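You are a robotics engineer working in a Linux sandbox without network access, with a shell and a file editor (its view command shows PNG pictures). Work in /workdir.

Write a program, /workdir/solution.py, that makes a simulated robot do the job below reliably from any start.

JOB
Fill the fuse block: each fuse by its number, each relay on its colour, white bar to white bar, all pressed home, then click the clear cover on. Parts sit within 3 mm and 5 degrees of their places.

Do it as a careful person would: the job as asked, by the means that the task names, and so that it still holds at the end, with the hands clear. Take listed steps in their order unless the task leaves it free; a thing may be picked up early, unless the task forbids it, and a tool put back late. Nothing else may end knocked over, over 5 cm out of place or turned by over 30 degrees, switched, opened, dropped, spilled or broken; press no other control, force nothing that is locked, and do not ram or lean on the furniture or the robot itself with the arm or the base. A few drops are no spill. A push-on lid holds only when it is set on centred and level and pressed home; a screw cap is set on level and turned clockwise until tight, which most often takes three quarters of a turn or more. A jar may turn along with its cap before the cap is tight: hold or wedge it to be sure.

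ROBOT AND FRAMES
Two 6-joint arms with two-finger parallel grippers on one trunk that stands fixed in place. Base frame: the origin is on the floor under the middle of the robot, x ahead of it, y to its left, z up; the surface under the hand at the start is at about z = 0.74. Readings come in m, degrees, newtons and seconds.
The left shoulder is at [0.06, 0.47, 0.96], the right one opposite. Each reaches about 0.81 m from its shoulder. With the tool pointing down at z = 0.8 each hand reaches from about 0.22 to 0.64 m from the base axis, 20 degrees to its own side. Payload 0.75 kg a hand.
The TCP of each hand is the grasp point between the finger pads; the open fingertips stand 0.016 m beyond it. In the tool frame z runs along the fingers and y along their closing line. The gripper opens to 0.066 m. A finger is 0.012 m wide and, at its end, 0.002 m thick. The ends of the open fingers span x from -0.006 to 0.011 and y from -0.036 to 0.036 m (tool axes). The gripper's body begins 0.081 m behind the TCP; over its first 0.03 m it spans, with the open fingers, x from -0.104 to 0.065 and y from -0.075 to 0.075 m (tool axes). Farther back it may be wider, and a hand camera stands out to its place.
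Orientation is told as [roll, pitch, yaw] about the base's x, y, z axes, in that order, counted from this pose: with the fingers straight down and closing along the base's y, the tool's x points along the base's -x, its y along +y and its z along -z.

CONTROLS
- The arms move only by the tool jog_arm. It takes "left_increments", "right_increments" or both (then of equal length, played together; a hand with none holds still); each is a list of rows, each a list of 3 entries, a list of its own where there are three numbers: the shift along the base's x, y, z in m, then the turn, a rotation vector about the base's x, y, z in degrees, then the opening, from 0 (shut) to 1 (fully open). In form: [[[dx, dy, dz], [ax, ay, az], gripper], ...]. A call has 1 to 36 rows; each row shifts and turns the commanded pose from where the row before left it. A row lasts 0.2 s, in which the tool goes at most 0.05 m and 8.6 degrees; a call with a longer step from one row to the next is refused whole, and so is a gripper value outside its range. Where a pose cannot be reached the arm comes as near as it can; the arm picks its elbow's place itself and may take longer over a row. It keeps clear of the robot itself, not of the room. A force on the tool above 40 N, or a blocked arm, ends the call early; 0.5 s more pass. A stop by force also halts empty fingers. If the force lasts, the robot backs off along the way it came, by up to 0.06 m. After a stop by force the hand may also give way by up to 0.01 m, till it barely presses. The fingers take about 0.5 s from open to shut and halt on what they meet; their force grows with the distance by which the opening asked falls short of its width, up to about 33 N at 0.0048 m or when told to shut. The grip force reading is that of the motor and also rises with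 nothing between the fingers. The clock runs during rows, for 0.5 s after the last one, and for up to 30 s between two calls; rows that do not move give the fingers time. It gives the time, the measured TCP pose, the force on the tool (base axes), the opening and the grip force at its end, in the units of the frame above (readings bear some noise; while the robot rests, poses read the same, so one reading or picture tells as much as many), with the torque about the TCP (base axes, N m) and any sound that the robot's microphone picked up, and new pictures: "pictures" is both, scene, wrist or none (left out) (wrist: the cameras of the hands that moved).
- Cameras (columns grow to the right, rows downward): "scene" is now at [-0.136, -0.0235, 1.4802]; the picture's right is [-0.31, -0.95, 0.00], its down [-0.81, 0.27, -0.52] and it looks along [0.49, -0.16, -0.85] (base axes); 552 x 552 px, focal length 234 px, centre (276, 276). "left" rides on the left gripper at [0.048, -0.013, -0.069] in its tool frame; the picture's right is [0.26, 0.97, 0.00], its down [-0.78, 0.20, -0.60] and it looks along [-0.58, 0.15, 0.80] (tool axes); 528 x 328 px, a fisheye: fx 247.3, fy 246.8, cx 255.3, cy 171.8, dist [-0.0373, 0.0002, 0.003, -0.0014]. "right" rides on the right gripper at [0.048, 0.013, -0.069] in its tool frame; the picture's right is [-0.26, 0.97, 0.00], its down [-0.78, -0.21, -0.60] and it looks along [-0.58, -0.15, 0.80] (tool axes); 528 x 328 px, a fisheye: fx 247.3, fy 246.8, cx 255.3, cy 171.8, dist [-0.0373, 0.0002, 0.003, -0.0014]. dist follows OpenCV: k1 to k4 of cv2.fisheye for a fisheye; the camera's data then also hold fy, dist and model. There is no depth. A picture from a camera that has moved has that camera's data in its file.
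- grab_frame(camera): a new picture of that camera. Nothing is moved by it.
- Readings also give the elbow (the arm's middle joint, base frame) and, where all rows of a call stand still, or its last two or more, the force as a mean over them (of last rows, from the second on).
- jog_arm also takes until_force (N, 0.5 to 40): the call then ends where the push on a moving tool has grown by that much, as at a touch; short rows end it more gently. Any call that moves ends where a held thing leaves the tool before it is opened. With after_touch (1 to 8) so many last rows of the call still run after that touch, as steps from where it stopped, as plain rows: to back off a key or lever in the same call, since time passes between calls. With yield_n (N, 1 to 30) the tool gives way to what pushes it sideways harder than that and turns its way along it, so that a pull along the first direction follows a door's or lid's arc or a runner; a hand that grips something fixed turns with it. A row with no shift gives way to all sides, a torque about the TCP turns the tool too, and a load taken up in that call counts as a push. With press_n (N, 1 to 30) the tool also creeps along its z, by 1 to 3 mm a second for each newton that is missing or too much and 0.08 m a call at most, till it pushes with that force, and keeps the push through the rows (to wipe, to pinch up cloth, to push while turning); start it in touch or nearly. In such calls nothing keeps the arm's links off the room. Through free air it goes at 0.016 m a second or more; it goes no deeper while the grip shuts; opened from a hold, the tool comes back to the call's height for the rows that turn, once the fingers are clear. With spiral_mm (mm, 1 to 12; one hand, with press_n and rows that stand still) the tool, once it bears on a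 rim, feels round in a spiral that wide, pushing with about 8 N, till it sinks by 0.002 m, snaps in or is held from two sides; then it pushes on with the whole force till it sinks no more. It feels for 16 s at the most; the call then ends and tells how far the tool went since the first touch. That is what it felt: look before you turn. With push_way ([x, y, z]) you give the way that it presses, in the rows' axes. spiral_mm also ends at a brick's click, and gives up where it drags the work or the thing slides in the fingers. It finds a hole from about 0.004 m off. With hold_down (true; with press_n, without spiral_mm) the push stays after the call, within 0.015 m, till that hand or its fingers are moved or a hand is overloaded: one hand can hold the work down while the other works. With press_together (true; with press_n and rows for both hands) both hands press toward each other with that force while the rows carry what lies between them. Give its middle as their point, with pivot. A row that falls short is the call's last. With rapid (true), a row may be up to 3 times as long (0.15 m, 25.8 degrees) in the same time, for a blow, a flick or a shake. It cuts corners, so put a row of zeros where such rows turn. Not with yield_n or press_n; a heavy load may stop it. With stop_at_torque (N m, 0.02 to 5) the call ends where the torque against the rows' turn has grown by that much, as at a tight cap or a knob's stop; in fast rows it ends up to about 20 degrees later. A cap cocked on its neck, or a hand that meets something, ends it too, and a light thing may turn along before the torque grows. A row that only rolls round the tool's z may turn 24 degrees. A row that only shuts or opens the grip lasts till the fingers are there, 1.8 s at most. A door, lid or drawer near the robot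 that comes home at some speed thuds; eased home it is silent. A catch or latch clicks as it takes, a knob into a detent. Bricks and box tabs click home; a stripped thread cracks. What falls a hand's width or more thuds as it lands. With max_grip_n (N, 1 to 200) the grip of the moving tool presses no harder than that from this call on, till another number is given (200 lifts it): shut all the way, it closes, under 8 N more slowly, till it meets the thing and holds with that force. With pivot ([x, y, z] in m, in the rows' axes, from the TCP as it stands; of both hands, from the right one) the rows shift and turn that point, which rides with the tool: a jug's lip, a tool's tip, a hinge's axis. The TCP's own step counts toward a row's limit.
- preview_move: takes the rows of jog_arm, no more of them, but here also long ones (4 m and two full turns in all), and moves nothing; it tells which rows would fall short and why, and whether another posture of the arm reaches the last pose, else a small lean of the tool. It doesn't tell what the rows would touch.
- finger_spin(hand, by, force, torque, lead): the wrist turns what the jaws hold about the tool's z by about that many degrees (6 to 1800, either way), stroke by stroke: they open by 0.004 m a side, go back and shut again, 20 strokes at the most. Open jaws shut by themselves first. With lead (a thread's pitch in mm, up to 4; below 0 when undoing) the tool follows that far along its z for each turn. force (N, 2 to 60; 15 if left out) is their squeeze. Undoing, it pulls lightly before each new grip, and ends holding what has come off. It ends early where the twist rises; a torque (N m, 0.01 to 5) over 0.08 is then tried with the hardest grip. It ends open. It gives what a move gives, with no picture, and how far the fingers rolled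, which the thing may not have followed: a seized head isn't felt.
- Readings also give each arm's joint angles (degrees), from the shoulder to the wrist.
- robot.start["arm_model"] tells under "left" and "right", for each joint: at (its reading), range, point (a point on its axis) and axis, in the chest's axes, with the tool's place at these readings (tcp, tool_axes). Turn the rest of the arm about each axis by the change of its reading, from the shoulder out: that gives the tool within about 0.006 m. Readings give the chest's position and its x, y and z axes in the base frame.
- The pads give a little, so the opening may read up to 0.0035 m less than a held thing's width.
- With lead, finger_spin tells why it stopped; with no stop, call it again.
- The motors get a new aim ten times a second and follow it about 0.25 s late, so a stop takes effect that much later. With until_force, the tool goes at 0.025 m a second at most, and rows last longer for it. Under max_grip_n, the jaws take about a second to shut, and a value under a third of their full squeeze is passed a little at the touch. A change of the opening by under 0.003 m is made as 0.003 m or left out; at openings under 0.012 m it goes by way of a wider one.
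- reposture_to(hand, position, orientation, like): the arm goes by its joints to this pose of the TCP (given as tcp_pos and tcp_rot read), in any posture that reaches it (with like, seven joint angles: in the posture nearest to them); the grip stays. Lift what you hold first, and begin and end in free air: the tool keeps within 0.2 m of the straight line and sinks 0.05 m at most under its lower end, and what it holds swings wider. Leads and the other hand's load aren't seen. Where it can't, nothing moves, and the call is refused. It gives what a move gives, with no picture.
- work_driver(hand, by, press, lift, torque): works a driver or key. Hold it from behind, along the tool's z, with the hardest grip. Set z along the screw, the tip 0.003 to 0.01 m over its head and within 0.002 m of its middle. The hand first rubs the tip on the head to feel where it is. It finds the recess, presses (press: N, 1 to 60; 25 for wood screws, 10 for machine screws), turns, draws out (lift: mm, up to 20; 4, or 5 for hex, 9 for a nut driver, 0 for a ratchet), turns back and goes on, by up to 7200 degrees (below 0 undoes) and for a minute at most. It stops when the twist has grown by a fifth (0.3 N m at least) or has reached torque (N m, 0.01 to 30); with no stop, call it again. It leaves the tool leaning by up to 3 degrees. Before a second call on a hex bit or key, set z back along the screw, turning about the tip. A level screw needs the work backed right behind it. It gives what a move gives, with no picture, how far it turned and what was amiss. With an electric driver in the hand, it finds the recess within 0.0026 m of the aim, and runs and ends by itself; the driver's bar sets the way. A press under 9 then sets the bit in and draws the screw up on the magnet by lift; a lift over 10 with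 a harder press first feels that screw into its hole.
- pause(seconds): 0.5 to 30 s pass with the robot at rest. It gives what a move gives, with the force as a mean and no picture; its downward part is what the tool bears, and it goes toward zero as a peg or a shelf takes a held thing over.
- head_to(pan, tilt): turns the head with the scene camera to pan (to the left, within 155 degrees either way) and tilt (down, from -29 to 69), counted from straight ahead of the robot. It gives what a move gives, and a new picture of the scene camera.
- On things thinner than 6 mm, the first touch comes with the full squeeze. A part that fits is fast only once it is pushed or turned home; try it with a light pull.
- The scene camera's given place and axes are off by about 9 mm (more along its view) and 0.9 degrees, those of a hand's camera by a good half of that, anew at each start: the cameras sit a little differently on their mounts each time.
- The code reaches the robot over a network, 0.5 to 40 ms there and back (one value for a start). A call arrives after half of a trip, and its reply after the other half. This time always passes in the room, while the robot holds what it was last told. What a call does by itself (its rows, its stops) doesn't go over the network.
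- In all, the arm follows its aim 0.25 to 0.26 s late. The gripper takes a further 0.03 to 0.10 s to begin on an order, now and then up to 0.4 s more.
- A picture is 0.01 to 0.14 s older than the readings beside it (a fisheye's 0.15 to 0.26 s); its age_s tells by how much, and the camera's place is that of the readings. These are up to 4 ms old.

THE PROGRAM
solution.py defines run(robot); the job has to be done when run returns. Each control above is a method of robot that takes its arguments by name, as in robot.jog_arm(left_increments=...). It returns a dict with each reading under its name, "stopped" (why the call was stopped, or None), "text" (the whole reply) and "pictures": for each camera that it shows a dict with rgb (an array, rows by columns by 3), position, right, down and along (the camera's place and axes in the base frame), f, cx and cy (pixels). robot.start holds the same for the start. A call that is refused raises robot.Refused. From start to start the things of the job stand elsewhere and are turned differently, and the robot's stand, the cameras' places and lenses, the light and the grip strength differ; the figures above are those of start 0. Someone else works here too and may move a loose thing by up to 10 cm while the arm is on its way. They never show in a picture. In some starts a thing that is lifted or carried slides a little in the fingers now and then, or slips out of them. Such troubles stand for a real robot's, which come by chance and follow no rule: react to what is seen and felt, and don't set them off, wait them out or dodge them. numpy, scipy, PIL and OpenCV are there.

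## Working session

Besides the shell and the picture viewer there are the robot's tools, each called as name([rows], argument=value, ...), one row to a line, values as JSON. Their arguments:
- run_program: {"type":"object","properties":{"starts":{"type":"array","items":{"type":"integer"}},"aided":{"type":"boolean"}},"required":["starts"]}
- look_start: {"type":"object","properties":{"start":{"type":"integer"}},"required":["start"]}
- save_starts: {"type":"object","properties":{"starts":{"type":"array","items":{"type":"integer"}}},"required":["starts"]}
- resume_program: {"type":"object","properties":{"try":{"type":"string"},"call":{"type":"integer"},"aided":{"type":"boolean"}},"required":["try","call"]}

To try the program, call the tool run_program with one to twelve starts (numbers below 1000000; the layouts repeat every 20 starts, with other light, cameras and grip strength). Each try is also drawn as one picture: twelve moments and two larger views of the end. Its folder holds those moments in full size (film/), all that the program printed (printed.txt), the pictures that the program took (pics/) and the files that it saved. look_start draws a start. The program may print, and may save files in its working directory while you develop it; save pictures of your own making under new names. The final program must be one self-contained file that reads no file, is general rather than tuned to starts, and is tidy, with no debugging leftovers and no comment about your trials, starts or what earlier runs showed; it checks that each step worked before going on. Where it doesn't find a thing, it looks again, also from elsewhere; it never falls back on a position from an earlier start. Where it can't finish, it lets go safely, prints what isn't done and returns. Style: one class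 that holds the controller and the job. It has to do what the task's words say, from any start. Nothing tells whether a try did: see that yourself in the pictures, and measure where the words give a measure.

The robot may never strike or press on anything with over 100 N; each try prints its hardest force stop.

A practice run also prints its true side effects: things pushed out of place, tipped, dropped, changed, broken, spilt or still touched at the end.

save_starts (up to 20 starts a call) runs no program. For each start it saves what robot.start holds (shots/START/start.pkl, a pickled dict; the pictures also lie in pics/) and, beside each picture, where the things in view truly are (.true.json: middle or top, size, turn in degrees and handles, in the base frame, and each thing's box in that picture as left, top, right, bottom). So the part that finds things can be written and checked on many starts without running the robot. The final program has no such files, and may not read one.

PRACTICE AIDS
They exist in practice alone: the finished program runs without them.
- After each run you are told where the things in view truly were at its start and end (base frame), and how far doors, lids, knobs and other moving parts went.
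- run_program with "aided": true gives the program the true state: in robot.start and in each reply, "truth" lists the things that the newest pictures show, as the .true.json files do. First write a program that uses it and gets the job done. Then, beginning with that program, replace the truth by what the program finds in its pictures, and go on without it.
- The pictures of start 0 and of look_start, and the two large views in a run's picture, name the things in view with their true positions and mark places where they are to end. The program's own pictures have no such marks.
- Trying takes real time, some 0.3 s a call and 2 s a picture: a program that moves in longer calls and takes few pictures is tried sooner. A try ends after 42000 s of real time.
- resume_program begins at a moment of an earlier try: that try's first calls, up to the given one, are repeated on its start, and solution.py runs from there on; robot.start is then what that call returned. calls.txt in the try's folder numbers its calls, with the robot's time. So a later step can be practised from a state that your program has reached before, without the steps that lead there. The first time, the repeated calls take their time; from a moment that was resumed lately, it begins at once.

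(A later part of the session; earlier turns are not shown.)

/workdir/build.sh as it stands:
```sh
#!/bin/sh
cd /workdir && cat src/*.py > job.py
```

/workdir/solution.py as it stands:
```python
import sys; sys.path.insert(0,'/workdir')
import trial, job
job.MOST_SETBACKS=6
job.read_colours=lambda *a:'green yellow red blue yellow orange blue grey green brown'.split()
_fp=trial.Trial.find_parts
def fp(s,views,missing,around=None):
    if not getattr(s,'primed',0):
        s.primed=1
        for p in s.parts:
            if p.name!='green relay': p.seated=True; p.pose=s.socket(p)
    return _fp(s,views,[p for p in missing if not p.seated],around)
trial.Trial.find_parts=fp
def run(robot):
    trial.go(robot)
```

```bash
cd /workdir && sed -n 331,600p src/6_job.py; cat src/7_end.py
```

```text
            self.glide('right', self.tool('right') @ shift(-1.5 * HOVER * Z))
        self.park('left')

    def bear(self, hand, home, force, swings=()):
        """Presses straight down over a pose, through the joints' give, while the wrist goes through some swings.

        Gives the tool's height over that pose, and whether something clicked.
        """
        T = shift(Z * (self.tool(hand)[2, 3] - home[2, 3])) @ home
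        q = self.solve(hand, T)
        screws, way = chain(hand, q)[1], (self.solve(hand, shift(-np.copysign(.01, force) * Z) @ T) - q) / (.1 * DEG)
        q = q - self.offset[hand] - force * (screws[:3] + np.cross(screws[3:].T, T[:3, 3]).T)[2] / JOINT_STIFFNESS
        self.send(hand, [self.lead(hand, q + swing, way) for swing in [0, *swings, 0]], still=1)
        heard = ' '.join(line for line in self.reply['text'].split('\n') if 'heard' in line)
        return self.tool(hand)[2, 3] - home[2, 3], 'snap' in heard or 'click' in heard

    def feel_in(self, hand, home, depth):
        """Sets the held thing on the rim of its place, some depth above home, and feels round till it sinks in.

        Gives whether it went in, and whether it has clicked already. A thing that has slid down in the fingers touches
        early and may be in although the hand is still high; only its click tells that.
        """
        T = shift(Z * (depth + 3 * MM)) @ home
        early = self.feed(hand, T, -Z)
        if early < 1.5 * MM:
            self.settle(hand, T, .8 * MM)
            self.glide(hand, shift(Z * (depth - MM)) @ home, step=1.5 * MM)
        if early < .01:
            presses = [(6, ()), (11, ())] + [p for size in (3.5, 5, 6.5) for p in ((6, size * SPIRAL), (11, ()))]
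            for force, swings in presses + [(22, ()), (32, ())]:
                height, clicked = self.bear(hand, home, force, swings)
                if clicked or height < depth - 4.5 * MM and force < 20:
                    return True, clicked
        self.glide(hand, shift(Z * (depth + .04)) @ home, step=6 * MM)
        return False, False

    def press_home(self, hand, home, clicked, again):
        """Presses ever harder till the held thing clicks, then lets it go; gives whether it is home.

        A thing that is pressed again may have clicked before: it is home if it is right down under a firm push.
        """
        for force in (14, 18, 23, 28, 34, 42):
            if not clicked:
                height, clicked = self.bear(hand, home, force)
                if height < -6 * MM and not clicked:
                    self.surveyed = False
                    raise RuntimeError('there is no socket under the hand')
                clicked = clicked or again and force > 40 and height < 1.5 * MM
        self.bear(hand, home, 20)
        self.bear(hand, home, 0)
        self.release(hand)
        return clicked

    def placing(self, held, at):
        """The right tool's pose with the held thing at a pose; all but a relay go there either way round."""
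        turns = [QUARTER_TURNS[held.bars.argmax()]] if held.part and held.part.kind == 'relay' else QUARTER_TURNS[::2]
        return min((at @ inverse(held.hold @ turn) for turn in turns), key=lambda T: abs(self.solve('right', T)[5]))

    def seat(self, held):
        return self.placing(held, self.socket(held.part) if held.part else self.place['block'] @ shift(COVER_SEAT * Z))

    def seat_part(self, hand, home, clicked=False, again=False):
        part = self.held[hand].part
        part.pose = None
        part.seated = self.press_home(hand, home, clicked, again)
        part.checked, part.pose = part.seated and again, self.socket(part)
        if not part.seated:
            part.failed.append((None, None))
            raise RuntimeError(f'the {part.name} did not click home')

    def insert(self):
        """Feels the part in the right hand into its socket and presses it home."""
        hand, held = 'right', self.held['right']
        part, pins = held.part, SHAPE[held.part.kind].pin_length
        self.park('left')
        self.travel(hand, shift(Z * (pins + .04)) @ self.seat(held))
        self.follow_block([self.check_hold(hand)], .7, .18)
        self.glide(hand, shift(Z * (pins + .01)) @ self.seat(held))
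        self.follow_block([self.check_hold(hand)], .5, 0)
        entered, clicked = self.feel_in(hand, self.seat(held), pins)
        if not entered:
            held.bars[held.bars.argmax()] -= .4
            raise RuntimeError(f'the {part.name} did not find its socket')
        self.seat_part(hand, self.seat(held), clicked)

    def check_seats(self):
        """Looks whether every part sits level and right down in its socket."""
        views = self.sweep({'right': BLOCK_LOOKS}, self.on_board(self.place['block']))
        self.follow_block(views, 1, .2)
        for part in self.parts:
            if not part.checked:
                T, score = refit(views, part, self.socket(part), Z, (1, 3, 2, 2), self.solids(part)[len(RACKS):])
                off = untwist(inverse(self.socket(part)) @ T)
                part.seated = part.checked = score > .4 and length(off[:3]) < 2.2 * MM and length(off[3:]) < 4 * DEG
                if not part.seated:
                    print(f'The {part.name} does not look seated.')
                    part.failed.append((None, None))

    def fit_cover(self, views, poses, axis, spreads, reaches):
        """The best of some poses of the cover once they are fitted to its edges, and its score."""
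        R, p, edges = np.array(poses)[:, :3, :3], np.array(poses)[:, :3, 3], by_edges(COVER_EDGES, None, self.solids())
        R, p, score = fit(views, R, p, stiffness(axis @ R, *spreads), reaches, edges)
        return pose(R[score.argmax()], p[score.argmax()]), score.max()

    def find_cover(self):
        """Looks for the cover on the board beside the block, then on the block and further afield."""
        views, best, least = [], None, .42
        for x, y in ((.22, 0), self.on_board(self.place['block'])[:2], (.12, 0), (.24, .12), (-.12, 0)):
            views += self.sweep({'right': COVER_LOOKS}, np.array([x, y, COVER_HEIGHT]))
            about = self.place['board'] @ shift([x, y, .066])
            poses = views and scan_cover(*edge_cloud(views, about, (.19, .13, .06), self.solids()))
            if poses:
                T, score = self.fit_cover(views, poses, Z, (6, 5, 5, 3), (6, 5, 4, 3, 2, 2))
                if score > least:
                    best, least = T, score
            if least > .5:
                break
        if best is None:
            raise RuntimeError('the cover is not found')
        return best

    def take_cover(self, hand):
        cover, size = self.find_cover(), 2 * COVER[1].half[1]
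        grasps = [gripping(-Z, side * Y, 3 * MM * Z) for side in (-1, 1)]
        grasp = min(grasps, key=lambda g: min(self.strain(hand, cover @ g, size + .02, []), 9)
                    + abs(self.solve(hand, cover @ g)[5]))
        self.grip[hand] = (size + .02) / OPEN
        self.travel(hand, cover @ grasp @ LAST_LOOK)
        cover, score = self.fit_cover([self.look(hand)], [cover], Z, (1.5, .2, .1, 1), (5, 4, 3, 2, 2))
        if score < .32 - .02 * self.setbacks:  # a poorer match has to do if no better one is to be had
            raise RuntimeError('the cover is not where it was')
        if not self.cover_away:
            self.cover_stand = inverse(self.place['board']) @ cover
        self.take(hand, cover @ grasp, size, .013)
        points, self.cover_away = carry(COVER[0].pose, CORNERS * COVER[0].half), True
        self.held[hand] = Record(part=None, name='cover', size=size, spare=SPARE, points=points, boxes=COVER,
                                 hold=between_pads(inverse(self.tool(hand)) @ cover, points))
        return self.held[hand]

    def close_cover(self):
        """Takes the cover by its handle, lines it up with the block, carries it over and clicks it on."""
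        hand = 'right'
        held = self.take_cover(hand)
        off = untwist(inverse(self.seat(held)) @ self.tool(hand))
        again, clicked = length(off[:2]) < 4 * MM and abs(off[2]) < 8 * MM and length(off[3:]) < 8 * DEG, False
        if not again:
            over = self.lift_to_safety(hand, self.seat(held))
            self.travel(hand, pose(over[:3, :3], [*self.tool(hand)[:2, 3], over[2, 3]]))
            self.check_grip(hand)
            self.glide(hand, over, step=.02)
            self.check_grip(hand)
            self.glide(hand, shift(.05 * Z) @ self.seat(held))
            view = self.look(hand)
            self.check_grip(hand)
            tool = view.eye @ inverse(self.mount[hand])
            T, score = self.fit_cover([view], [tool @ held.hold], tool[:3, 1], (1.5, .3, .3, 3), (8, 6, 4, 3, 2))
            if score > .42:
                held.hold = inverse(tool) @ T
            entered, clicked = self.feel_in(hand, self.seat(held), .014)
            if not entered:
                self.surveyed = False
                raise RuntimeError('the cover did not go over the block')
        if not self.press_home(hand, self.seat(held), clicked, again):
            raise RuntimeError('the cover did not click home')
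        home = self.place['block'] @ shift(COVER_SEAT * Z)
        views = self.sweep({hand: COVER_LOOKS}, self.on_board(home))
        T, score = self.fit_cover(views, [home], Z, (1.5, 1.5, .7, .7), (6, 5, 4, 3, 2, 2))
        off = untwist(inverse(home) @ T)
        self.covered = again or score > .35 and length(off[:3]) < 4 * MM and length(off[3:]) < 3 * DEG
        if not self.covered:
            raise RuntimeError('the cover does not look seated')

    def put_away(self, hand):
        """Lays down the part in a hand, or puts the cover back where it stood."""
        if self.held[hand].part:
            self.lay(hand)
        else:
            T = self.placing(self.held[hand], self.place['board'] @ self.cover_stand)
            self.travel(hand, shift(.02 * Z) @ T)
            self.check_grip(hand)
            self.put_down(hand, T)
            self.cover_away = False

    # --------------------------------------------------------------------------------------------------------- the job

    def go_on_with(self, hand):
        """Takes what a hand holds one stage nearer to its socket."""
        held = self.held[hand]
        held.tries += 1
        if held.tries > 3:
            held.part.failed.append((None, None))
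        if not held.direct or held.tries > 3:
            self.lay(hand)
        elif hand == 'left':
            self.hand_over()
        else:
            self.insert()

    def fetch(self, part):
        if part.failed or part.pose[2, 2] < .999:
            self.inspect(part)
        grasp = self.plan(part)
        drag = (grasp is None or grasp.cost > 9 and len(part.failed) % 3 == 2) and self.plan_drag(part)
        if grasp and not drag:
            return self.pick(part, grasp)
        part.failed.append((None, None))
        if not drag:
            raise RuntimeError(f'the {part.name} cannot be grasped as it lies')
        self.drag(part, *drag)

    def step(self):
        """Does what comes next."""
        for hand in SIDE:
            self.check_grip(hand)
        hand = next((hand for hand in SIDE if self.held[hand]), None)
        left = sorted((part for part in self.parts if not part.seated), key=lambda part: len(part.failed) // 2)
        known = [part for part in left if part.pose is not None]
        if hand and not self.held[hand].part:
            self.put_away(hand)
        elif not self.surveyed:
            self.survey()
        elif hand:
            self.go_on_with(hand)
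        elif known:
            self.fetch(known[0])
        elif left:
            self.surveyed = False
            raise RuntimeError('not found: ' + ', '.join(part.name for part in left))
        elif not all(part.checked for part in self.parts):
            self.check_seats()
        else:
            self.close_cover()

    def recover(self):
        """Lifts both hands clear and makes their aims known again."""
        for hand in SIDE:
            rise = self.lift_to_safety(hand, self.tool(hand))[2, 3] - self.tool(hand)[2, 3]
            if rise > 0:
                with suppress(RuntimeError):
                    self.send(hand, [shift(Z * (rise + .005)) @ self.aim[hand]])
            self.reposture(hand, self.told(hand))

    def attempt(self, action, *arguments):
        """Runs an action, and frees the arms if it fails; gives whether it worked."""
        try:
            action(*arguments)
            return True
        except (RuntimeError, ValueError, self.robot.Refused) as trouble:
            print(f'Setback: {trouble}.')
            self.setbacks += 1
            if action != self.recover:
                self.attempt(self.recover)
            return False

    def run(self):
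        for hand in SIDE:
            self.attempt(self.reposture, hand, PARKED[hand])
        for _ in range(MOST_STEPS):
            if self.covered or self.setbacks >= MOST_SETBACKS:
                break
            self.attempt(self.step)
        for hand in SIDE:
            for action in (self.put_away, self.put_away, self.release):
                if self.held[hand]:
                    self.attempt(action, hand)
            self.attempt(self.park, hand)
        undone = [part.name for part in self.parts if not part.seated] if self.parts else ['fuses and relays']
        print('The block is filled and covered.' if self.covered else 'Not in place: ' + ', '.join(undone + ['cover']))


def run(robot):
    FuseBlockJob(robot).run()
```

```bash
cd /workdir && cat src/2_things.py; grep -n "did not shut" runs/03[5-9]*/printed.txt | head -20
```

```text
# --------------------------------------------------------------------------------------------------------- the things

# The board's frame lies in the middle of its top, x along it away from the racks, y toward the relay rack.
BOARD_SEARCH = pose(spin(Z * -90 * DEG), (.35, -.15, .752))  # the middle of the square in which it is looked for
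BLOCK_HEIGHT, COVER_HEIGHT = .034, .048
TABLE = box((-900, -125, -60), (360, 600, -12))
BOARD = box((-344.2, -98.9, -20), (344.2, 98.9, 0))
RACKS = [box((-328.1, -70.7, -5), (-141.3, -26, 13.5)), box((-333.4, 24.1, -5), (-132.8, 68.2, 13.5))]
BEYOND = box((-900, 150, -20), (400, 600, 105))  # the cluttered bench behind the board, best kept out of
BASIN_ABOUT = np.array([-.407, .307, .091])  # the middle of the scrap basin's rim; it is the one tall thing there
BASIN_RADIUS, BASIN_FLARE = .143, .45
BASIN_EDGES = edge_set([(BASIN_RADIUS * out, np.cross(Z, out), unit(out + Z), unit(out + Z), 0)
                        for turn in range(0, 360, 4) for out in [spin(Z * turn * DEG) @ X]])
RACK_PLACES = {'fuse': [(-156.5 - 31 * i, -48.4) for i in range(6)], 'relay': [(-158 - 50 * i, 46) for i in range(4)]}
BLUE_ON_WOOD, BOARD_TINT = np.array([-.75, .1, .65]), np.array([-.14, 0, .03])  # logarithms of red, green and blue
BOARD_EDGES = edge_set(border(0, 0, *BOARD.half[:2] * 2 / MM, 6, BLUE_ON_WOOD)
                       + wire(box((-328.1, -70.7, 0), (-141.3, -26, 13.5)), 5 * MM, -BLUE_ON_WOOD)
                       + wire(box((-333.4, 24.1, 0), (-132.8, 68.2, 13.5)), 5 * MM, -BLUE_ON_WOOD))

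# The block's frame lies in the middle of its top, x along the rows, y from the fuses toward the relays.
BLOCK = [box((-110, -68, -34), (110, 54, -27)), box((-95, -47, -34), (95, 47, -12)), box((-90, -42, -34), (90, 42, 0))]
SOCKETS = [('fuse', -75 + 30 * i, -19) for i in range(6)] + [('relay', 45 * i - 67.5, 22.7) for i in range(4)]
LABELS, LABEL_LEVEL = [(x, -57.5, 26, 15.5) for kind, x, _ in SOCKETS if kind == 'fuse'], -25.8
MARKS = {'fuse': {'green': (60, 150, 70), 'yellow': (225, 190, 50), 'red': (205, 65, 60), 'blue': (65, 105, 195),
                  'orange': (235, 135, 65)},
         'relay': {'blue': (65, 105, 195), 'grey': (190, 185, 178), 'green': (60, 150, 70), 'brown': (165, 100, 62)}}
BLOCK_GREY, SLOT_BLACK, BAR_WHITE = (105, 103, 100), (25, 23, 22), (235, 235, 220)

# The cover's frame lies in the middle of its roof.
COVER = [box((-93.5, -45.5, -48), (93.5, 45.5, 0)), box((-30, -7, 0), (30, 7, 16))]
COVER_SEAT = .034  # the roof's height over the block's top
COVER_SECTION = np.array([-45.5, 45.5, -7 + 16j, 7 + 16j, -7, 7, -45.5 - 48j, 45.5 - 48j]) * MM  # its corners, y + iz
COVER_EDGES = edge_set(wire(COVER[0], 6 * MM) + wire(COVER[1], 4 * MM))

PAINT = {'green': [(46, 118, 44), (56, 116, 64)], 'blue': [(42, 80, 138), (60, 82, 124)], 'yellow': [(205, 162, 34)],
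         'red': [(205, 52, 34)], 'orange': [(205, 107, 32)], 'grey': [(212, 196, 172)], 'brown': [(156, 95, 56)],
         'brass': [(118, 79, 30)]}
GROUND = [(150, 106, 61)] * 7 + [(110, 72, 38)] + [(100, 113, 115)] * 4 + [(92, 88, 80)] * 2 + [(60, 52, 42)]


def part_shape(size, pins, pin_width, pin_length):
    """A part's body and its flat pins, each at (x, y) and wide along an axis; in millimetres."""
    half, rows = np.array(size) / 2, []
    for x, y, wide in pins:
        root, side = np.array([x, y, -half[2]]), wide * pin_width / 2
        rows += [((root + s * side - t * pin_length * Z) * MM, Z, s * wide, s * wide, 0)
                 for s in (-1, 1) for t in (.3, .55, .8)]
        rows += [((root + s * side - pin_length * Z) * MM, wide, -Z, -Z, 0) for s in (-.6, .6)]
    body, pin_edges = box(-half, half), edge_set(rows)
    spread = np.abs(pin_edges.at).max(0) / MM + [.5, .5, 0]
    return Record(half=body.half, pins=pins, pin_width=pin_width, pin_length=pin_length * MM, pin_edges=pin_edges,
                  boxes=[body, box(-spread, [*spread[:2], -half[2]])], outline=edge_set(wire(body, 7 * MM)),
                  edges=edge_set(wire(body, 4.5 * MM)), points=np.vstack([CORNERS * body.half, pin_edges.at]))


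SHAPE = {'fuse': part_shape((8.4, 29, 21.4), [(0, 8.12, Y), (0, -8.12, Y)], 8, 12.7),
         'relay': part_shape((27.8, 27.8, 25), [(0, 8.33, X), (8.6, 0, Y), (-8.6, 0, Y), (0, -7.89, Y)], 6.3, 12)}
QUARTER_TURNS = np.array([pose(spin(Z * turn * DEG)) for turn in range(0, 360, 90)])


def socket_marks(kind, x, y):
    """The coloured stripes or frame round a socket, as rectangles with the sides that show."""
    if kind == 'fuse':
        return [(x + s * 5.8, y, 2.36, 30.2, (X, -X, Y, -Y)) for s in (-1, 1)]
    return [(x + s * 17, y, 5.3, 29, (X, -X, -Y)) for s in (-1, 1)] + [(x, y + 17.1, 28.7, 4.9, (-Y,))]


def block_pattern(colours):
    """The rectangles on the block's top with their colours; marks whose colour is None are left out."""
    out = []
    for (kind, x, y), colour in zip(SOCKETS, colours):
        for dx, dy, wide in SHAPE[kind].pins:
            size = 2.3 + np.abs(wide[:2]) * (SHAPE[kind].pin_width - .6)
            out.append((x + dx, y + dy, *size, (X, -X, Y, -Y), SLOT_BLACK))
        if kind == 'relay':
            out.append((x, y - 16.7, 23.6, 5, (X, -X, Y, -Y), BAR_WHITE))
        if colour is not None:
            out += [(*mark, colour) for mark in socket_marks(kind, x, y)]
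    return out


def block_edges(colours):
    """The edges on the block's top, and those of the fuses' numbered labels on its foot."""
    rows = [row for *place, sides, colour in block_pattern(colours)
            for row in border(*place, 3.5, np.log(np.add(colour, 15) / np.add(BLOCK_GREY, 15)), sides)]
    for label, colour in zip(LABELS, colours):
        if colour is not None:
            rows += border(*label, 3.5, np.log(np.add(colour, 15) / np.add(BAR_WHITE, 15)), z=LABEL_LEVEL)
    return edge_set(rows)


runs/035_start184/printed.txt:1:Setback: the fingers did not shut on the right thing.
runs/035_start188/printed.txt:1:Setback: the fingers did not shut on the right thing.
runs/036_start192/printed.txt:1:Setback: the fingers did not shut on the right thing.
runs/037_start186/printed.txt:3:Setback: the fingers did not shut on the right thing.
runs/039_start199/printed.txt:1:Setback: the fingers did not shut on the right thing.
runs/039_start199/printed.txt:2:Setback: the fingers did not shut on the right thing.
```

```bash
cd /workdir && cat src/4_parts.py
```

```text
# ------------------------------------------------------------------------------------------------------ fitting bodies

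def stiffness(ups, sideways, upward, tilt, yaw):
    """How firmly bodies keep to their poses, from the upward way in each one's frame and spreads in mm and degrees."""
    up, out = ups[:, :, None] * ups[:, None], np.zeros((len(ups), 6, 6))
    out[:, :3, :3] = (np.eye(3) - up) / (sideways * MM) ** 2 + up / (upward * MM) ** 2
    out[:, 3:, 3:] = (np.eye(3) - up) / (tilt * DEG) ** 2 + up / (yaw * DEG) ** 2
    return out


def fit(views, R, p, firm, reaches, measure):
    """Moves each pose (R, p) till its edges lie where measure finds them in the views; gives poses and scores."""
    total = np.zeros((len(R), 6, 1))
    for reach in reaches:
        H, b, score, count = firm.copy(), -firm @ total, np.zeros(len(R)), 5
        for view in views:
            moves, offset, weight, merit, seen = measure(view, R, p, reach)
            weighed = (moves * weight[..., None]).transpose(0, 2, 1)
            H, b = H + weighed @ moves, b + weighed @ offset[..., None]
            near = (.18 / length(p - view.eye[:3, 3])) ** 2
            score, count = score + near * merit.sum(1), count + near * seen.sum(1)
        step = np.linalg.solve(H, b)
        total += step
        R, p = R @ Rotation.from_rotvec(step[:, 3:, 0]).as_matrix(), p + (R @ step[:, :3])[..., 0]
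    return R, p, score / count


def by_outline(part, screens):
    """A measure for fit: where the part's paint ends."""
    def measure(view, R, p, reach):
        lines = across(view, R, p, SHAPE[part.kind].outline, np.linspace(-.9, .9, 8) * reach, screens)
        paint, seen = likeness(view, part.colour, lines.pixels), (lines.faces == 1) * lines.seen.min(-1)
        if part.kind == 'relay':
            paint = np.maximum(paint, .6 * likeness(view, 'grey', lines.pixels) * (np.arange(8) < 5))
        filled = np.maximum.accumulate(paint[..., ::-1], -1).mean(-1) + np.minimum.accumulate(paint, -1).mean(-1)
        weight = np.clip(paint[..., :3].max(-1) - paint[..., 5:].min(-1), 0, 1) + .025 * reach
        merit = paint[..., :3].mean(-1) - paint[..., 5:].mean(-1)
        return lines.moves, 1.25 * (filled - 1) * reach, seen * weight / 2, seen * merit, seen
    return measure


def by_edges(edges, colour, screens):
    """A measure for fit: where the picture changes most, favouring places that have the paint on their inner side."""
    def measure(view, R, p, reach):
        offsets = np.arange(-reach - 1.5, reach + 1.51, .5)
        lines = across(view, R, p, edges, offsets, screens)
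        strength, seen = slopes(view, lines.pixels, 4), (lines.faces > 0) * lines.seen.min(-1)
        if colour:
            paint = likeness(view, colour, lines.pixels)
            inner, outer = paint[..., :-4], paint[..., 4:]
            strength *= .35 + .65 * np.where(lines.faces[..., None] == 1, np.clip(inner - outer + .4, 0, 1),
                                             np.maximum(inner, outer))
        top, offset = peak_of(strength, offsets[2:-2], reach + .5)
        weight = seen * np.minimum(top / .14, 1) / (1 + (offset / (.55 * reach)) ** 2) ** 2
        return lines.moves, offset, weight, weight, seen
    return measure


def pin_score(views, part, R, p, screens):
    """How well edges, and for a relay brass, show where the pins would be."""
    shape, score, count = SHAPE[part.kind], 0, 0
    for view in views:
        lines = across(view, R, p, shape.pin_edges, np.linspace(-2, 2, 9), screens)
        seen = lines.seen[..., 4] * ~behind(shape.pin_edges.at, shape.pin_edges.at - lines.ray, shape.half + 1.5 * MM)
        near = (.18 / length(p - view.eye[:3, 3])) ** 2
        merit = np.minimum(slopes(view, lines.pixels, 3).max(-1) / .2, 1) - .5
        if part.kind == 'relay':
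            merit += .7 * (likeness(view, 'brass', lines.pixels[:, :, :4]).max(-1) - .35)
        score, count = score + near * (seen * merit).mean(1), count + near
    return score / count


def bar_score(views, R, p, screens=()):
    """How clearly a relay's top steps from pale to dark where the inner edge of its white bar would be."""
    strips, score, count = lattice(np.linspace(-9, 9, 7), np.arange(-11.25, -3, 1.5), [12.5])[:, :, 0] * MM, 0, 1
    for view in views:
        ray, points = view.eye[:3, 3] - p, strips @ R.transpose(0, 2, 1)[:, None] + p[:, None, None]
        pixels, facing = sight(view, points), np.clip(((unit(ray) * R[:, :, 2]).sum(1) - .35) * 4, 0, 1)
        seen = (sample(view.clear, pixels) * ~hidden(points, view.eye[:3, 3], screens)).mean((1, 2))
        pale, weight = np.log(sample(view.rgb, pixels).mean(-1) + 10), (.18 / length(ray)) ** 2 * facing * seen ** 4
        steps = np.minimum(pale[..., :2], pale[..., 1:3]) - np.maximum(pale[..., 3:5], pale[..., 4:])
        step = np.percentile(steps, 20, axis=1).max(1)
        score, count = score + weight * (np.clip(step / .2, -.3, 1) - .25), count + weight
    return score / count


def bar_evidence(views, T):
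    """For each quarter turn of a relay's pose, how well its white bar shows where it then belongs."""
    ways = T @ QUARTER_TURNS
    return sum(bar_score([view], ways[:, :3, :3], ways[:, :3, 3]) for view in views)


def spill(views, part, T):
    """How much the views agree that the paint goes on beside a part, as it does on a larger thing."""
    sides = np.array([side for side in (X, -X, Y, -Y, Z, -Z) if abs(T[2, :3] @ side) < .6])
    points = carry(T, sides * (SHAPE[part.kind].half + 8 * MM))
    paint = [np.where(sample(v.clear, sight(v, points)), likeness(v, part.colour, sight(v, points)), 1) for v in views]
    return np.min(paint, 0).max()


def best_views(views, point, most):
    """The nearest views that show a point well, from directions that differ."""
    around = point + CORNERS * 15 * MM
    gain = np.array([(sample(v.clear, sight(v, around)) * ~hidden(around, v.eye[:3, 3], [BASE_PLATE])).mean() ** 3
                     / length(point - v.eye[:3, 3]) ** 2 for v in views])
    ways, chosen = unit(np.array([v.eye[:3, 3] - point for v in views])), []
    while len(chosen) < most and gain.max() > 3:
        k = gain.argmax()
        chosen.append(views[k])
        gain *= 1 - .6 * np.clip(ways @ ways[k], 0, 1) ** 20
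        gain[k] = 0
    return chosen


def painted_spots(views, grid, colours):
    """For each colour, the points of a grid at which the views agree on a small patch of it, best first."""
    totals, count = {colour: 0 for colour in colours}, .2
    for view in views:
        pixels = sight(view, grid)
        weight = sample(view.clear, pixels) * ~hidden(grid, view.eye[:3, 3], [BASE_PLATE])
        weight = weight / (length(grid - view.eye[:3, 3]) / .2) ** 3
        count = count + weight
        for colour in colours:
            totals[colour] = totals[colour] + weight * likeness(view, colour, pixels)
    spots = {}
    for colour, total in totals.items():
        fill = (total / count) ** 2
        score = ndimage.gaussian_filter(fill, (1.2, 1.2, 0)) - ndimage.uniform_filter(fill, (15, 15, 1))
        best = score.max(2)
        peaks = np.argwhere((best == ndimage.maximum_filter(best, 7)) & (best > .06))
        spots[colour] = [grid[i, j, score[i, j].argmax()] for i, j in sorted(peaks, key=lambda ij: -best[tuple(ij)])]
    return spots


def sharpen(views, part, R, p, firm, screens):
    """Fits nearly right poses of a part to its edges; gives them with their scores."""
    R, p, sharp = fit(views, R, p, firm, (3, 2.5, 2, 1.5, 1.5), by_edges(SHAPE[part.kind].edges, part.colour, screens))
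    return R, p, .6 * sharp + .6 * fit(views, R, p, firm, (3.5,), by_outline(part, screens))[2]


def refit(views, part, T, axis, spreads, screens, wide=False):
    """A part's pose near T and its score; the spreads are those of stiffness, with an axis in place of upward.

    A wide search also sets out from places all round T.
    """
    steps = lattice(*[(-1, 0, 1)] * 3).reshape(-1, 3)
    steps = steps[wide & np.isin(np.abs(steps).sum(1), (1, 2))] * 3.5 * MM
    R = np.array([spin(axis * turn * spreads[3] * DEG) @ T[:3, :3] for turn in [0, 0, -2, 2] + [0] * len(steps)])
    p, ray = carry(T, np.vstack([np.zeros((4, 3)), steps])), (T[:3, 3] - views[0].eye[:3, 3]) @ R
    firm = stiffness(axis @ R, *spreads)
    flat = firm + stiffness(unit(ray), 100, .2, .5, 100)
    reach = 3 * spreads[0] * MM * views[0].focal[0] / length(ray[0]) + 3
    R[1:4], p[1:4], _ = fit(views, R[1:4], p[1:4], flat[1:4], np.geomspace(reach, 4, 5), by_outline(part, screens))
    R, p, score = sharpen(views, part, R, p, firm, screens)
    k = np.argmax(score + np.r_[.09, .04, 0, 0, [.02] * len(steps)])
    return pose(R[k], p[k]), score[k]


def fit_part(views, part, point, board, solids):
    """The likeliest pose of a part near a point, with its score and its lead over other ways to point its pins."""
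    shape, relay, floor = SHAPE[part.kind], part.kind == 'relay', moved(board, [TABLE, BOARD])
    near = [b for b in solids if gap(point, [b]) < .06] + [BASE_PLATE]
    outline = by_outline(part, near)

    def sharpened(R, p, firm, bonus):
        R, p, score = sharpen(views, part, R, p, firm, near)
        return R, p, score + bonus

    found = []
    for x, y in RACK_PLACES[part.kind]:
        T = board @ shift([x * MM, y * MM, .0135 + shape.half[2]])
        if length(T[:3, 3] - point) < .02:
            found.append(sharpened(T[None, :3, :3], T[None, :3, 3], stiffness(Z[None], .5, .2, .2, 1), .1))
    level = [(0, 0)] if relay else [(0, 0), (0, 90), (90, 0)]
    leaning = [(45, 0), (0, 45)] if relay else [(0, 45), (0, -45), (45, 90), (-45, 90)]
    for tilts, spread, bonus in ((level, .3, .04), (level + leaning, 40, 0)):
        R = np.array([spin(Z * yaw * DEG) @ spin(X * a * DEG) @ spin(Y * b * DEG) for a, b in tilts
                      for yaw in (range(0, 90, 18 if bonus else 30) if relay else range(0, 180, 30))])
        firm = stiffness(R[:, 2], 20, 10, spread, 60)
        R, p, score = fit(views, R, np.tile(point, (len(R), 1)), firm, (12, 10, 8, 6, 5), outline)
        R, p = (a[np.argsort(-score)[:3]] for a in (R, p))
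        if relay:
            R = (R[:, None] @ [np.eye(3), spin(X * 90 * DEG), spin(Y * 90 * DEG)]).reshape(-1, 3, 3)
            p = p.repeat(3, 0)
        firm = stiffness(R[:, 2], 10, 10, spread, 30)
        found.append(sharpened(*fit(views, R, p, firm, (5, 4, 3), outline)[:2], firm, bonus))
    R, p, score = map(np.concatenate, zip(*found))
    turns = [spin(Z * a * DEG) @ spin(X * b * DEG) for b in (0, 180) for a in range(0, 360, 90 if relay else 360)]
    R, p, score = (R[:, None] @ turns).reshape(-1, 3, 3), p.repeat(len(turns), 0), score.repeat(len(turns))
    body, pins = (e.at @ R.transpose(0, 2, 1) + p[:, None] for e in (shape.edges, shape.pin_edges))
    rest = np.minimum(gap(body, floor + near).min(1), gap(pins, floor).min(1))
    score = score - np.clip(30 * np.abs(rest) - .06, 0, .3) - .3 * (R[:, 2, 2] < -.8) * (gap(body, floor).min(1) > .008)
    score = score + .7 * pin_score(views, part, R, p, near) + (.35 * bar_score(views, R, p, near) if relay else 0)
    k = score.argmax()
    settle = rest[k] if np.abs(R[k, 2]).max() > np.cos(2 * DEG) and abs(rest[k]) < 3 * MM else 0
    T = pose(R[k], p[k] - settle * Z)
    lead = score[k] - score[R[:, :, 2] @ R[k, :, 2] < .7].max()
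    return T, score[k] - (.4 * spill(views, part, T) if T[2, 2] < .99 else 0), lead


# -------------------------------------------------------------------------------------------------------------- grasps

MOST_LEAN = 36 * DEG  # of the tool from upright, so that the gripper's body stays off the table


def grasp_list(kind):
    """Ways to take a part: the tool's pose in the part's frame, slanted about the closing line and rolled across it.

    A grasp from the top serves the right hand to insert the part; one from the side serves the left to hand it over.
    A fuse that lies hemmed in can also be pinched between its top and the end of a pin.
    """
    shape, out = SHAPE[kind], []
    lines = [(s * axis, -Z, np.zeros(3), 0) for axis in (X, Y) for s in (-1, 1)]
    if kind == 'fuse':
        lines += [(s * Z, X, y * MM * Y - shape.pin_length / 2 * Z, 3) for s in (-1, 1) for _, y, _ in shape.pins]
    for closing, straight, middle, cost in lines:
        size = np.ptp(shape.points @ closing)
        for slant, roll, deep in lattice(range(-175, 181, 5), (0, -15, 15), (3, 0, -3, -6)).reshape(-1, 3):
            approach = spin(closing * slant * DEG) @ straight
            bite, skew = shape.half @ np.abs(approach) + deep * MM, size / 2 * abs(roll) * DEG
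            if cost and (deep < 3 or abs(approach[0]) < .9) or bite - skew < 7 * MM or approach[2] == -1 and deep > 0:
                continue
            tool = gripping(approach, closing, middle + approach * deep * MM)
            serves = 'right' if approach[2] == -1 else 'left' if tool[2, 0] > .9999 and size > .02 else None
            out.append(Record(tool=pose(spin(tool[:3, 0] * roll * DEG)) @ tool, size=size, serves=serves, roll=roll,
                              bite=bite + skew, cost=cost + abs(roll) / 5 + max(0, 13 - (bite - skew) / MM) / 2))
    return out


GRASPS = {kind: grasp_list(kind) for kind in SHAPE}
DIRECT_GRASPS = {(kind, hand): [g for g in GRASPS[kind] if g.serves == hand] for kind in SHAPE for hand in SIDE}


def between_pads(hold, points):
    """A thing's pose in the tool frame once the pads have squared and centred it."""
    axis = hold[:3, np.abs(hold[1, :3]).argmax()]
    axis = axis * np.sign(axis[1])
    T = pose(spin(unit(np.cross(axis, Y)) * angle(axis, Y)) @ hold[:3, :3], hold[:3, 3])
    return shift(-Y * (carry(T, points)[:, 1].min() + carry(T, points)[:, 1].max()) / 2) @ T


def topples(kind, hold, anyhow=False):
    """For a part in the hand: each turn about its z that makes x a face to lie on, and how far it falls to lie so."""
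    for turn in QUARTER_TURNS[::1 if kind == 'relay' else 2]:
        fall = max(0, angle((hold @ turn)[:3, 0], Z) - MOST_LEAN)
        if fall < (90 if anyhow else 27 if kind == 'relay' else 58) * DEG:
            yield turn, fall
```

```bash
cd /workdir && ./build.sh && cp driver.py solution.py && cat driver.py && awk 'length>120' job.py | wc -l
```

```text
import sys; sys.path.insert(0,'/workdir')
import trial
def run(robot):
    trial.go(robot)
0
```

run_program(starts=[206,221,222,226,241,223], aided=true)

```text
start 206: the program ran to its end; ended at 1222 s after 752 calls; force stops 0; side effects: none; picture: runs/040_start206/film.png
truly, at the start (base frame, m): fuse block middle [0.284, -0.209, 0.769], turned -91.0 degrees; blue cube relay middle [0.329, 0.049, 0.772], turned -91.0 degrees; grey cube relay middle [0.327, -0.051, 0.772], turned -91.0 degrees; green cube relay middle [0.347, 0.174, 0.758], turned 113.0 degrees; brown cube relay middle [0.328, -0.001, 0.772], turned 179.0 degrees; thirty amp fuse middle [0.226, 0.144, 0.752], turned 90.0 degrees; twenty amp fuse middle [0.234, 0.011, 0.771], turned -91.0 degrees; fifty amp fuse middle [0.234, -0.02, 0.771], turned -91.0 degrees; sixty amp fuse middle [0.247, 0.241, 0.744], turned -46.0 degrees; twenty amp fuse middle [0.233, -0.051, 0.771], turned -91.0 degrees; forty amp fuse middle [0.274, 0.073, 0.756], turned 87.0 degrees; clear fuse cover middle [0.303, -0.449, 0.784], turned 174.0 degrees; sponge middle [0.465, 0.04, 0.756]; spliced wire with shrink sleeve middle [0.472, -0.075, 0.743], turned -76.0 degrees; blue work board middle [0.28, -0.209, 0.753], turned -91.0 degrees; multimeter knob middle [0.491, -0.3, 0.776], turned to 0.0 degrees (shut 0.0, open 120.0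)
truly, at the end (base frame, m): fuse block middle [0.283, -0.209, 0.769], turned -91.0 degrees; blue cube relay middle [0.314, -0.142, 0.794], turned -91.0 degrees; grey cube relay middle [0.314, -0.187, 0.794], turned -91.0 degrees; green cube relay middle [0.313, -0.232, 0.794], turned -91.0 degrees; brown cube relay middle [0.313, -0.277, 0.794], turned -91.0 degrees; thirty amp fuse middle [0.272, -0.134, 0.791], turned 89.0 degrees; twenty amp fuse middle [0.271, -0.254, 0.791], turned -91.0 degrees; fifty amp fuse middle [0.271, -0.194, 0.791], turned -91.0 degrees; sixty amp fuse middle [0.271, -0.224, 0.791], turned 89.0 degrees; twenty amp fuse middle [0.272, -0.164, 0.791], turned -91.0 degrees; forty amp fuse middle [0.27, -0.284, 0.791], turned 89.0 degrees; clear fuse cover middle [0.291, -0.21, 0.804], turned -90.0 degrees; red test probe middle [0.45, -0.41, 0.745], turned -90.0 degrees; black test probe middle [0.474, -0.41, 0.745], turned -90.0 degrees; multimeter knob middle [0.491, -0.3, 0.776], turned to 0.0 degrees (shut 0.0, open 120.0); usb hub middle [0.465, 0.44, 0.749], turned -90.0 degrees
truly, parts that move: multimeter knob turns from 0 (shut) to 120 (open) degrees: 0 at the start, 0 to 0 on the way, 0 at the end
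Setback: the left arm does not reach there.
The block is filled and covered.
end t=1222 calls 752 cpu 61

start 221: the program ran to its end; ended at 1021 s after 666 calls; force stops 2, the hardest at 40 N; side effects: none; picture: runs/040_start221/film.png
truly, at the start (base frame, m): fuse block middle [0.285, -0.193, 0.769], turned -89.0 degrees; blue cube relay middle [0.323, 0.065, 0.772], turned -89.0 degrees; grey cube relay middle [0.325, -0.035, 0.772], turned -89.0 degrees; green cube relay middle [0.348, 0.177, 0.759], turned 120.0 degrees; brown cube relay middle [0.324, 0.015, 0.772], turned -179.0 degrees; thirty amp fuse middle [0.209, 0.175, 0.744], turned 93.0 degrees; twenty amp fuse middle [0.23, 0.025, 0.771], turned -89.0 degrees; fifty amp fuse middle [0.23, -0.006, 0.771], turned -89.0 degrees; sixty amp fuse middle [0.348, 0.265, 0.744], turned 17.0 degrees; twenty amp fuse middle [0.231, -0.037, 0.771], turned -89.0 degrees; forty amp fuse middle [0.23, 0.056, 0.771], turned -89.0 degrees; clear fuse cover middle [0.285, -0.43, 0.784], turned -89.0 degrees; multimeter knob middle [0.491, -0.3, 0.776], turned to 0.0 degrees (shut 0.0, open 120.0); multimeter middle [0.505, -0.305, 0.754], turned -90.0 degrees; black test lead plug middle [0.525, -0.352, 0.748], turned 90.0 degrees; lithium cell middle [0.452, -0.2, 0.749], turned -78.0 degrees
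truly, at the end (base frame, m): fuse block middle [0.285, -0.194, 0.769], turned -89.0 degrees; blue cube relay middle [0.314, -0.126, 0.794], turned -89.0 degrees; grey cube relay middle [0.314, -0.171, 0.794], turned -90.0 degrees; green cube relay middle [0.315, -0.216, 0.794], turned -90.0 degrees; brown cube relay middle [0.315, -0.261, 0.794], turned -89.0 degrees; thirty amp fuse middle [0.271, -0.119, 0.791], turned 91.0 degrees; twenty amp fuse middle [0.272, -0.149, 0.791], turned -89.0 degrees; fifty amp fuse middle [0.272, -0.179, 0.791], turned -89.0 degrees; sixty amp fuse middle [0.273, -0.209, 0.791], turned 91.0 degrees; twenty amp fuse middle [0.273, -0.239, 0.791], turned -89.0 degrees; forty amp fuse middle [0.273, -0.269, 0.791], turned -89.0 degrees; clear fuse cover middle [0.293, -0.194, 0.804], turned -89.0 degrees; red test probe middle [0.45, -0.41, 0.745], turned -90.0 degrees; black test probe middle [0.474, -0.41, 0.745], turned -90.0 degrees; multimeter knob middle [0.491, -0.3, 0.776], turned to 0.0 degrees (shut 0.0, open 120.0); usb hub middle [0.465, 0.44, 0.749], turned -90.0 degrees
truly, parts that move: multimeter knob turns from 0 (shut) to 120 (open) degrees: 0 at the start, 0 to 0 on the way, 0 at the end
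Setback: the left arm was stopped: stopped in row 1 (left hand): the force on the tool passed its limit at 40 N (the readings are from after the stop); the commanded pose is now the measured one.
The block is filled and covered.
end t=1021 calls 666 cpu 41

start 222: the program ran to its end; ended at 1230 s after 746 calls; force stops 1, the hardest at 40 N; side effects: none; picture: runs/040_start222/film.png
truly, at the start (base frame, m): fuse block middle [0.288, -0.208, 0.769], turned -90.0 degrees; blue cube relay middle [0.328, 0.05, 0.772], turned -90.0 degrees; grey cube relay middle [0.329, -0.05, 0.772], turned -90.0 degrees; green cube relay middle [0.367, 0.111, 0.766], turned -138.0 degrees; brown cube relay middle [0.328, 0.0, 0.772], turned -180.0 degrees; thirty amp fuse middle [0.384, 0.193, 0.744], turned -176.0 degrees; twenty amp fuse middle [0.234, 0.011, 0.771], turned -90.0 degrees; fifty amp fuse middle [0.234, -0.02, 0.771], turned -90.0 degrees; sixty amp fuse middle [0.233, 0.104, 0.771], turned -90.0 degrees; twenty amp fuse middle [0.254, -0.059, 0.771], turned 41.0 degrees; forty amp fuse middle [0.234, 0.042, 0.771], turned -90.0 degrees; clear fuse cover middle [0.286, -0.445, 0.784], turned -90.0 degrees; multimeter knob middle [0.491, -0.3, 0.776], turned to 0.0 degrees (shut 0.0, open 120.0); multimeter middle [0.505, -0.305, 0.754], turned -90.0 degrees; black test lead plug middle [0.525, -0.352, 0.748], turned 90.0 degrees; red test probe middle [0.45, -0.41, 0.745], turned -90.0 degrees
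truly, at the end (base frame, m): fuse block middle [0.286, -0.21, 0.769], turned -89.0 degrees; blue cube relay middle [0.315, -0.142, 0.794], turned -90.0 degrees; grey cube relay middle [0.316, -0.187, 0.794], turned -90.0 degrees; green cube relay middle [0.316, -0.232, 0.794], turned -89.0 degrees; brown cube relay middle [0.317, -0.277, 0.794], turned -90.0 degrees; thirty amp fuse middle [0.273, -0.135, 0.791], turned 91.0 degrees; twenty amp fuse middle [0.273, -0.165, 0.791], turned -89.0 degrees; fifty amp fuse middle [0.274, -0.195, 0.791], turned -89.0 degrees; sixty amp fuse middle [0.274, -0.225, 0.791], turned 91.0 degrees; twenty amp fuse middle [0.274, -0.255, 0.791], turned 91.0 degrees; forty amp fuse middle [0.275, -0.285, 0.791], turned -89.0 degrees; clear fuse cover middle [0.294, -0.21, 0.804], turned -89.0 degrees; red test probe middle [0.45, -0.41, 0.745], turned -90.0 degrees; black test probe middle [0.474, -0.41, 0.745], turned -90.0 degrees; multimeter knob middle [0.491, -0.3, 0.776], turned to 0.0 degrees (shut 0.0, open 120.0); usb hub middle [0.465, 0.44, 0.749], turned -90.0 degrees
truly, parts that move: multimeter knob turns from 0 (shut) to 120 (open) degrees: 0 at the start, 0 to 0 on the way, 0 at the end
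Setback: the right arm did not get through: stopped in row 21 (right hand): the held thing left the tool; the commanded pose is now the measured one.
Setback: the yellow fuse has slipped from the right hand.
The block is filled and covered.
end t=1230 calls 746 cpu 45

start 226: the program ran to its end; ended at 1347 s after 782 calls; force stops 0; side effects: none; picture: runs/040_start226/film.png
truly, at the start (base frame, m): fuse block middle [0.284, -0.209, 0.769], turned -91.0 degrees; blue cube relay middle [0.329, 0.049, 0.772], turned -91.0 degrees; grey cube relay middle [0.328, -0.051, 0.772], turned -91.0 degrees; green cube relay middle [0.347, 0.174, 0.758], turned 113.0 degrees; brown cube relay middle [0.328, -0.001, 0.772], turned 179.0 degrees; thirty amp fuse middle [0.226, 0.144, 0.752], turned 90.0 degrees; twenty amp fuse middle [0.234, 0.011, 0.771], turned -91.0 degrees; fifty amp fuse middle [0.234, -0.02, 0.771], turned -91.0 degrees; sixty amp fuse middle [0.247, 0.241, 0.744], turned -46.0 degrees; twenty amp fuse middle [0.234, -0.051, 0.771], turned -91.0 degrees; forty amp fuse middle [0.274, 0.074, 0.756], turned 87.0 degrees; clear fuse cover middle [0.303, -0.449, 0.784], turned 174.0 degrees; multimeter knob middle [0.491, -0.3, 0.776], turned to 0.0 degrees (shut 0.0, open 120.0); sponge middle [0.465, 0.04, 0.756]; lithium cell middle [0.452, -0.2, 0.749], turned -78.0 degrees; multimeter middle [0.505, -0.305, 0.754], turned -90.0 degrees
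truly, at the end (base frame, m): fuse block middle [0.284, -0.209, 0.769], turned -91.0 degrees; blue cube relay middle [0.314, -0.142, 0.794], turned -91.0 degrees; grey cube relay middle [0.314, -0.187, 0.794], turned -90.0 degrees; green cube relay middle [0.313, -0.232, 0.794], turned -91.0 degrees; brown cube relay middle [0.313, -0.277, 0.794], turned -91.0 degrees; thirty amp fuse middle [0.272, -0.134, 0.791], turned 89.0 degrees; twenty amp fuse middle [0.271, -0.254, 0.791], turned -91.0 degrees; fifty amp fuse middle [0.272, -0.194, 0.791], turned -91.0 degrees; sixty amp fuse middle [0.271, -0.224, 0.791], turned 89.0 degrees; twenty amp fuse middle [0.272, -0.164, 0.791], turned -91.0 degrees; forty amp fuse middle [0.271, -0.284, 0.791], turned 89.0 degrees; clear fuse cover middle [0.292, -0.21, 0.804], turned -90.0 degrees; red test probe middle [0.45, -0.41, 0.745], turned -90.0 degrees; memory stick middle [0.465, 0.468, 0.775], turned -90.0 degrees; black test probe middle [0.474, -0.41, 0.745], turned -90.0 degrees; multimeter knob middle [0.491, -0.3, 0.776], turned to 0.0 degrees (shut 0.0, open 120.0)
truly, parts that move: multimeter knob turns from 0 (shut) to 120 (open) degrees: 0 at the start, 0 to 0 on the way, 0 at the end
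Setback: the cover has slipped from the right hand.
The block is filled and covered.
end t=1347 calls 782 cpu 67

start 241: the program ran to its end; ended at 947 s after 618 calls; force stops 0; side effects: none; picture: runs/040_start241/film.png
truly, at the start (base frame, m): fuse block middle [0.285, -0.193, 0.769], turned -89.0 degrees; blue cube relay middle [0.323, 0.065, 0.772], turned -89.0 degrees; grey cube relay middle [0.325, -0.035, 0.772], turned -89.0 degrees; green cube relay middle [0.348, 0.177, 0.759], turned 120.0 degrees; brown cube relay middle [0.324, 0.015, 0.772], turned -179.0 degrees; thirty amp fuse middle [0.209, 0.175, 0.744], turned 93.0 degrees; twenty amp fuse middle [0.23, 0.025, 0.771], turned -89.0 degrees; fifty amp fuse middle [0.23, -0.006, 0.771], turned -89.0 degrees; sixty amp fuse middle [0.349, 0.265, 0.744], turned 17.0 degrees; twenty amp fuse middle [0.231, -0.037, 0.771], turned -89.0 degrees; forty amp fuse middle [0.23, 0.056, 0.771], turned -89.0 degrees; clear fuse cover middle [0.285, -0.43, 0.784], turned -89.0 degrees; blue work board middle [0.281, -0.193, 0.753], turned -89.0 degrees; lithium cell middle [0.452, -0.2, 0.749], turned -78.0 degrees; multimeter knob middle [0.491, -0.3, 0.776], turned to 0.0 degrees (shut 0.0, open 120.0); sponge middle [0.465, 0.04, 0.756]
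truly, at the end (base frame, m): fuse block middle [0.284, -0.194, 0.769], turned -89.0 degrees; blue cube relay middle [0.313, -0.127, 0.794], turned -89.0 degrees; grey cube relay middle [0.314, -0.171, 0.794], turned -89.0 degrees; green cube relay middle [0.315, -0.217, 0.794], turned -89.0 degrees; brown cube relay middle [0.315, -0.261, 0.793], turned -89.0 degrees; thirty amp fuse middle [0.271, -0.119, 0.791], turned 91.0 degrees; twenty amp fuse middle [0.271, -0.149, 0.791], turned -89.0 degrees; fifty amp fuse middle [0.272, -0.179, 0.791], turned -89.0 degrees; sixty amp fuse middle [0.272, -0.209, 0.791], turned 91.0 degrees; twenty amp fuse middle [0.273, -0.239, 0.791], turned -89.0 degrees; forty amp fuse middle [0.273, -0.269, 0.791], turned -89.0 degrees; clear fuse cover middle [0.292, -0.194, 0.804], turned -89.0 degrees; red test probe middle [0.45, -0.41, 0.745], turned -90.0 degrees; memory stick middle [0.465, 0.468, 0.775], turned -90.0 degrees; black test probe middle [0.474, -0.41, 0.745], turned -90.0 degrees; multimeter knob middle [0.491, -0.3, 0.776], turned to 0.0 degrees (shut 0.0, open 120.0)
truly, parts that move: multimeter knob turns from 0 (shut) to 120 (open) degrees: 0 at the start, 0 to 0 on the way, 0 at the end
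The block is filled and covered.
end t=947 calls 618 cpu 38

start 223: the program ran to its end; ended at 1027 s after 673 calls; force stops 0; side effects: none; picture: runs/040_start223/film.png
truly, at the start (base frame, m): fuse block middle [0.388, -0.202, 0.769], turned -89.0 degrees; blue cube relay middle [0.424, 0.057, 0.772], turned -89.0 degrees; grey cube relay middle [0.426, -0.043, 0.772], turned -89.0 degrees; green cube relay middle [0.423, 0.213, 0.754], turned 95.0 degrees; brown cube relay middle [0.425, 0.007, 0.772], turned -179.0 degrees; thirty amp fuse middle [0.352, 0.118, 0.77], turned -3.0 degrees; twenty amp fuse middle [0.331, 0.016, 0.771], turned -89.0 degrees; fifty amp fuse middle [0.332, -0.015, 0.771], turned -89.0 degrees; sixty amp fuse middle [0.477, 0.209, 0.744], turned -61.0 degrees; twenty amp fuse middle [0.332, -0.046, 0.771], turned -89.0 degrees; forty amp fuse middle [0.33, 0.047, 0.771], turned -89.0 degrees; clear fuse cover middle [0.389, -0.439, 0.784], turned -89.0 degrees; blue work board middle [0.384, -0.202, 0.753], turned -89.0 degrees; multimeter knob middle [0.591, -0.3, 0.776], turned to 0.0 degrees (shut 0.0, open 120.0); lithium cell middle [0.552, -0.2, 0.749], turned -78.0 degrees; multimeter middle [0.605, -0.305, 0.754], turned -90.0 degrees
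truly, at the end (base frame, m): fuse block middle [0.387, -0.202, 0.769], turned -89.0 degrees; blue cube relay middle [0.416, -0.134, 0.794], turned -89.0 degrees; grey cube relay middle [0.417, -0.179, 0.794], turned -89.0 degrees; green cube relay middle [0.418, -0.224, 0.794], turned -90.0 degrees; brown cube relay middle [0.419, -0.269, 0.794], turned -89.0 degrees; thirty amp fuse middle [0.373, -0.128, 0.791], turned 91.0 degrees; twenty amp fuse middle [0.374, -0.158, 0.791], turned -89.0 degrees; fifty amp fuse middle [0.375, -0.188, 0.791], turned -89.0 degrees; sixty amp fuse middle [0.375, -0.218, 0.791], turned 91.0 degrees; twenty amp fuse middle [0.376, -0.248, 0.791], turned -89.0 degrees; forty amp fuse middle [0.377, -0.278, 0.791], turned 91.0 degrees; clear fuse cover middle [0.395, -0.202, 0.804], turned -89.0 degrees; blue work board middle [0.383, -0.202, 0.753], turned -89.0 degrees; red test probe middle [0.55, -0.41, 0.745], turned -90.0 degrees; black test probe middle [0.574, -0.41, 0.745], turned -90.0 degrees; memory stick middle [0.565, 0.468, 0.775], turned -90.0 degrees
truly, parts that move: multimeter knob turns from 0 (shut) to 120 (open) degrees: 0 at the start, 0 to 0 on the way, 0 at the end
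The block is filled and covered.
end t=1027 calls 673 cpu 44
```

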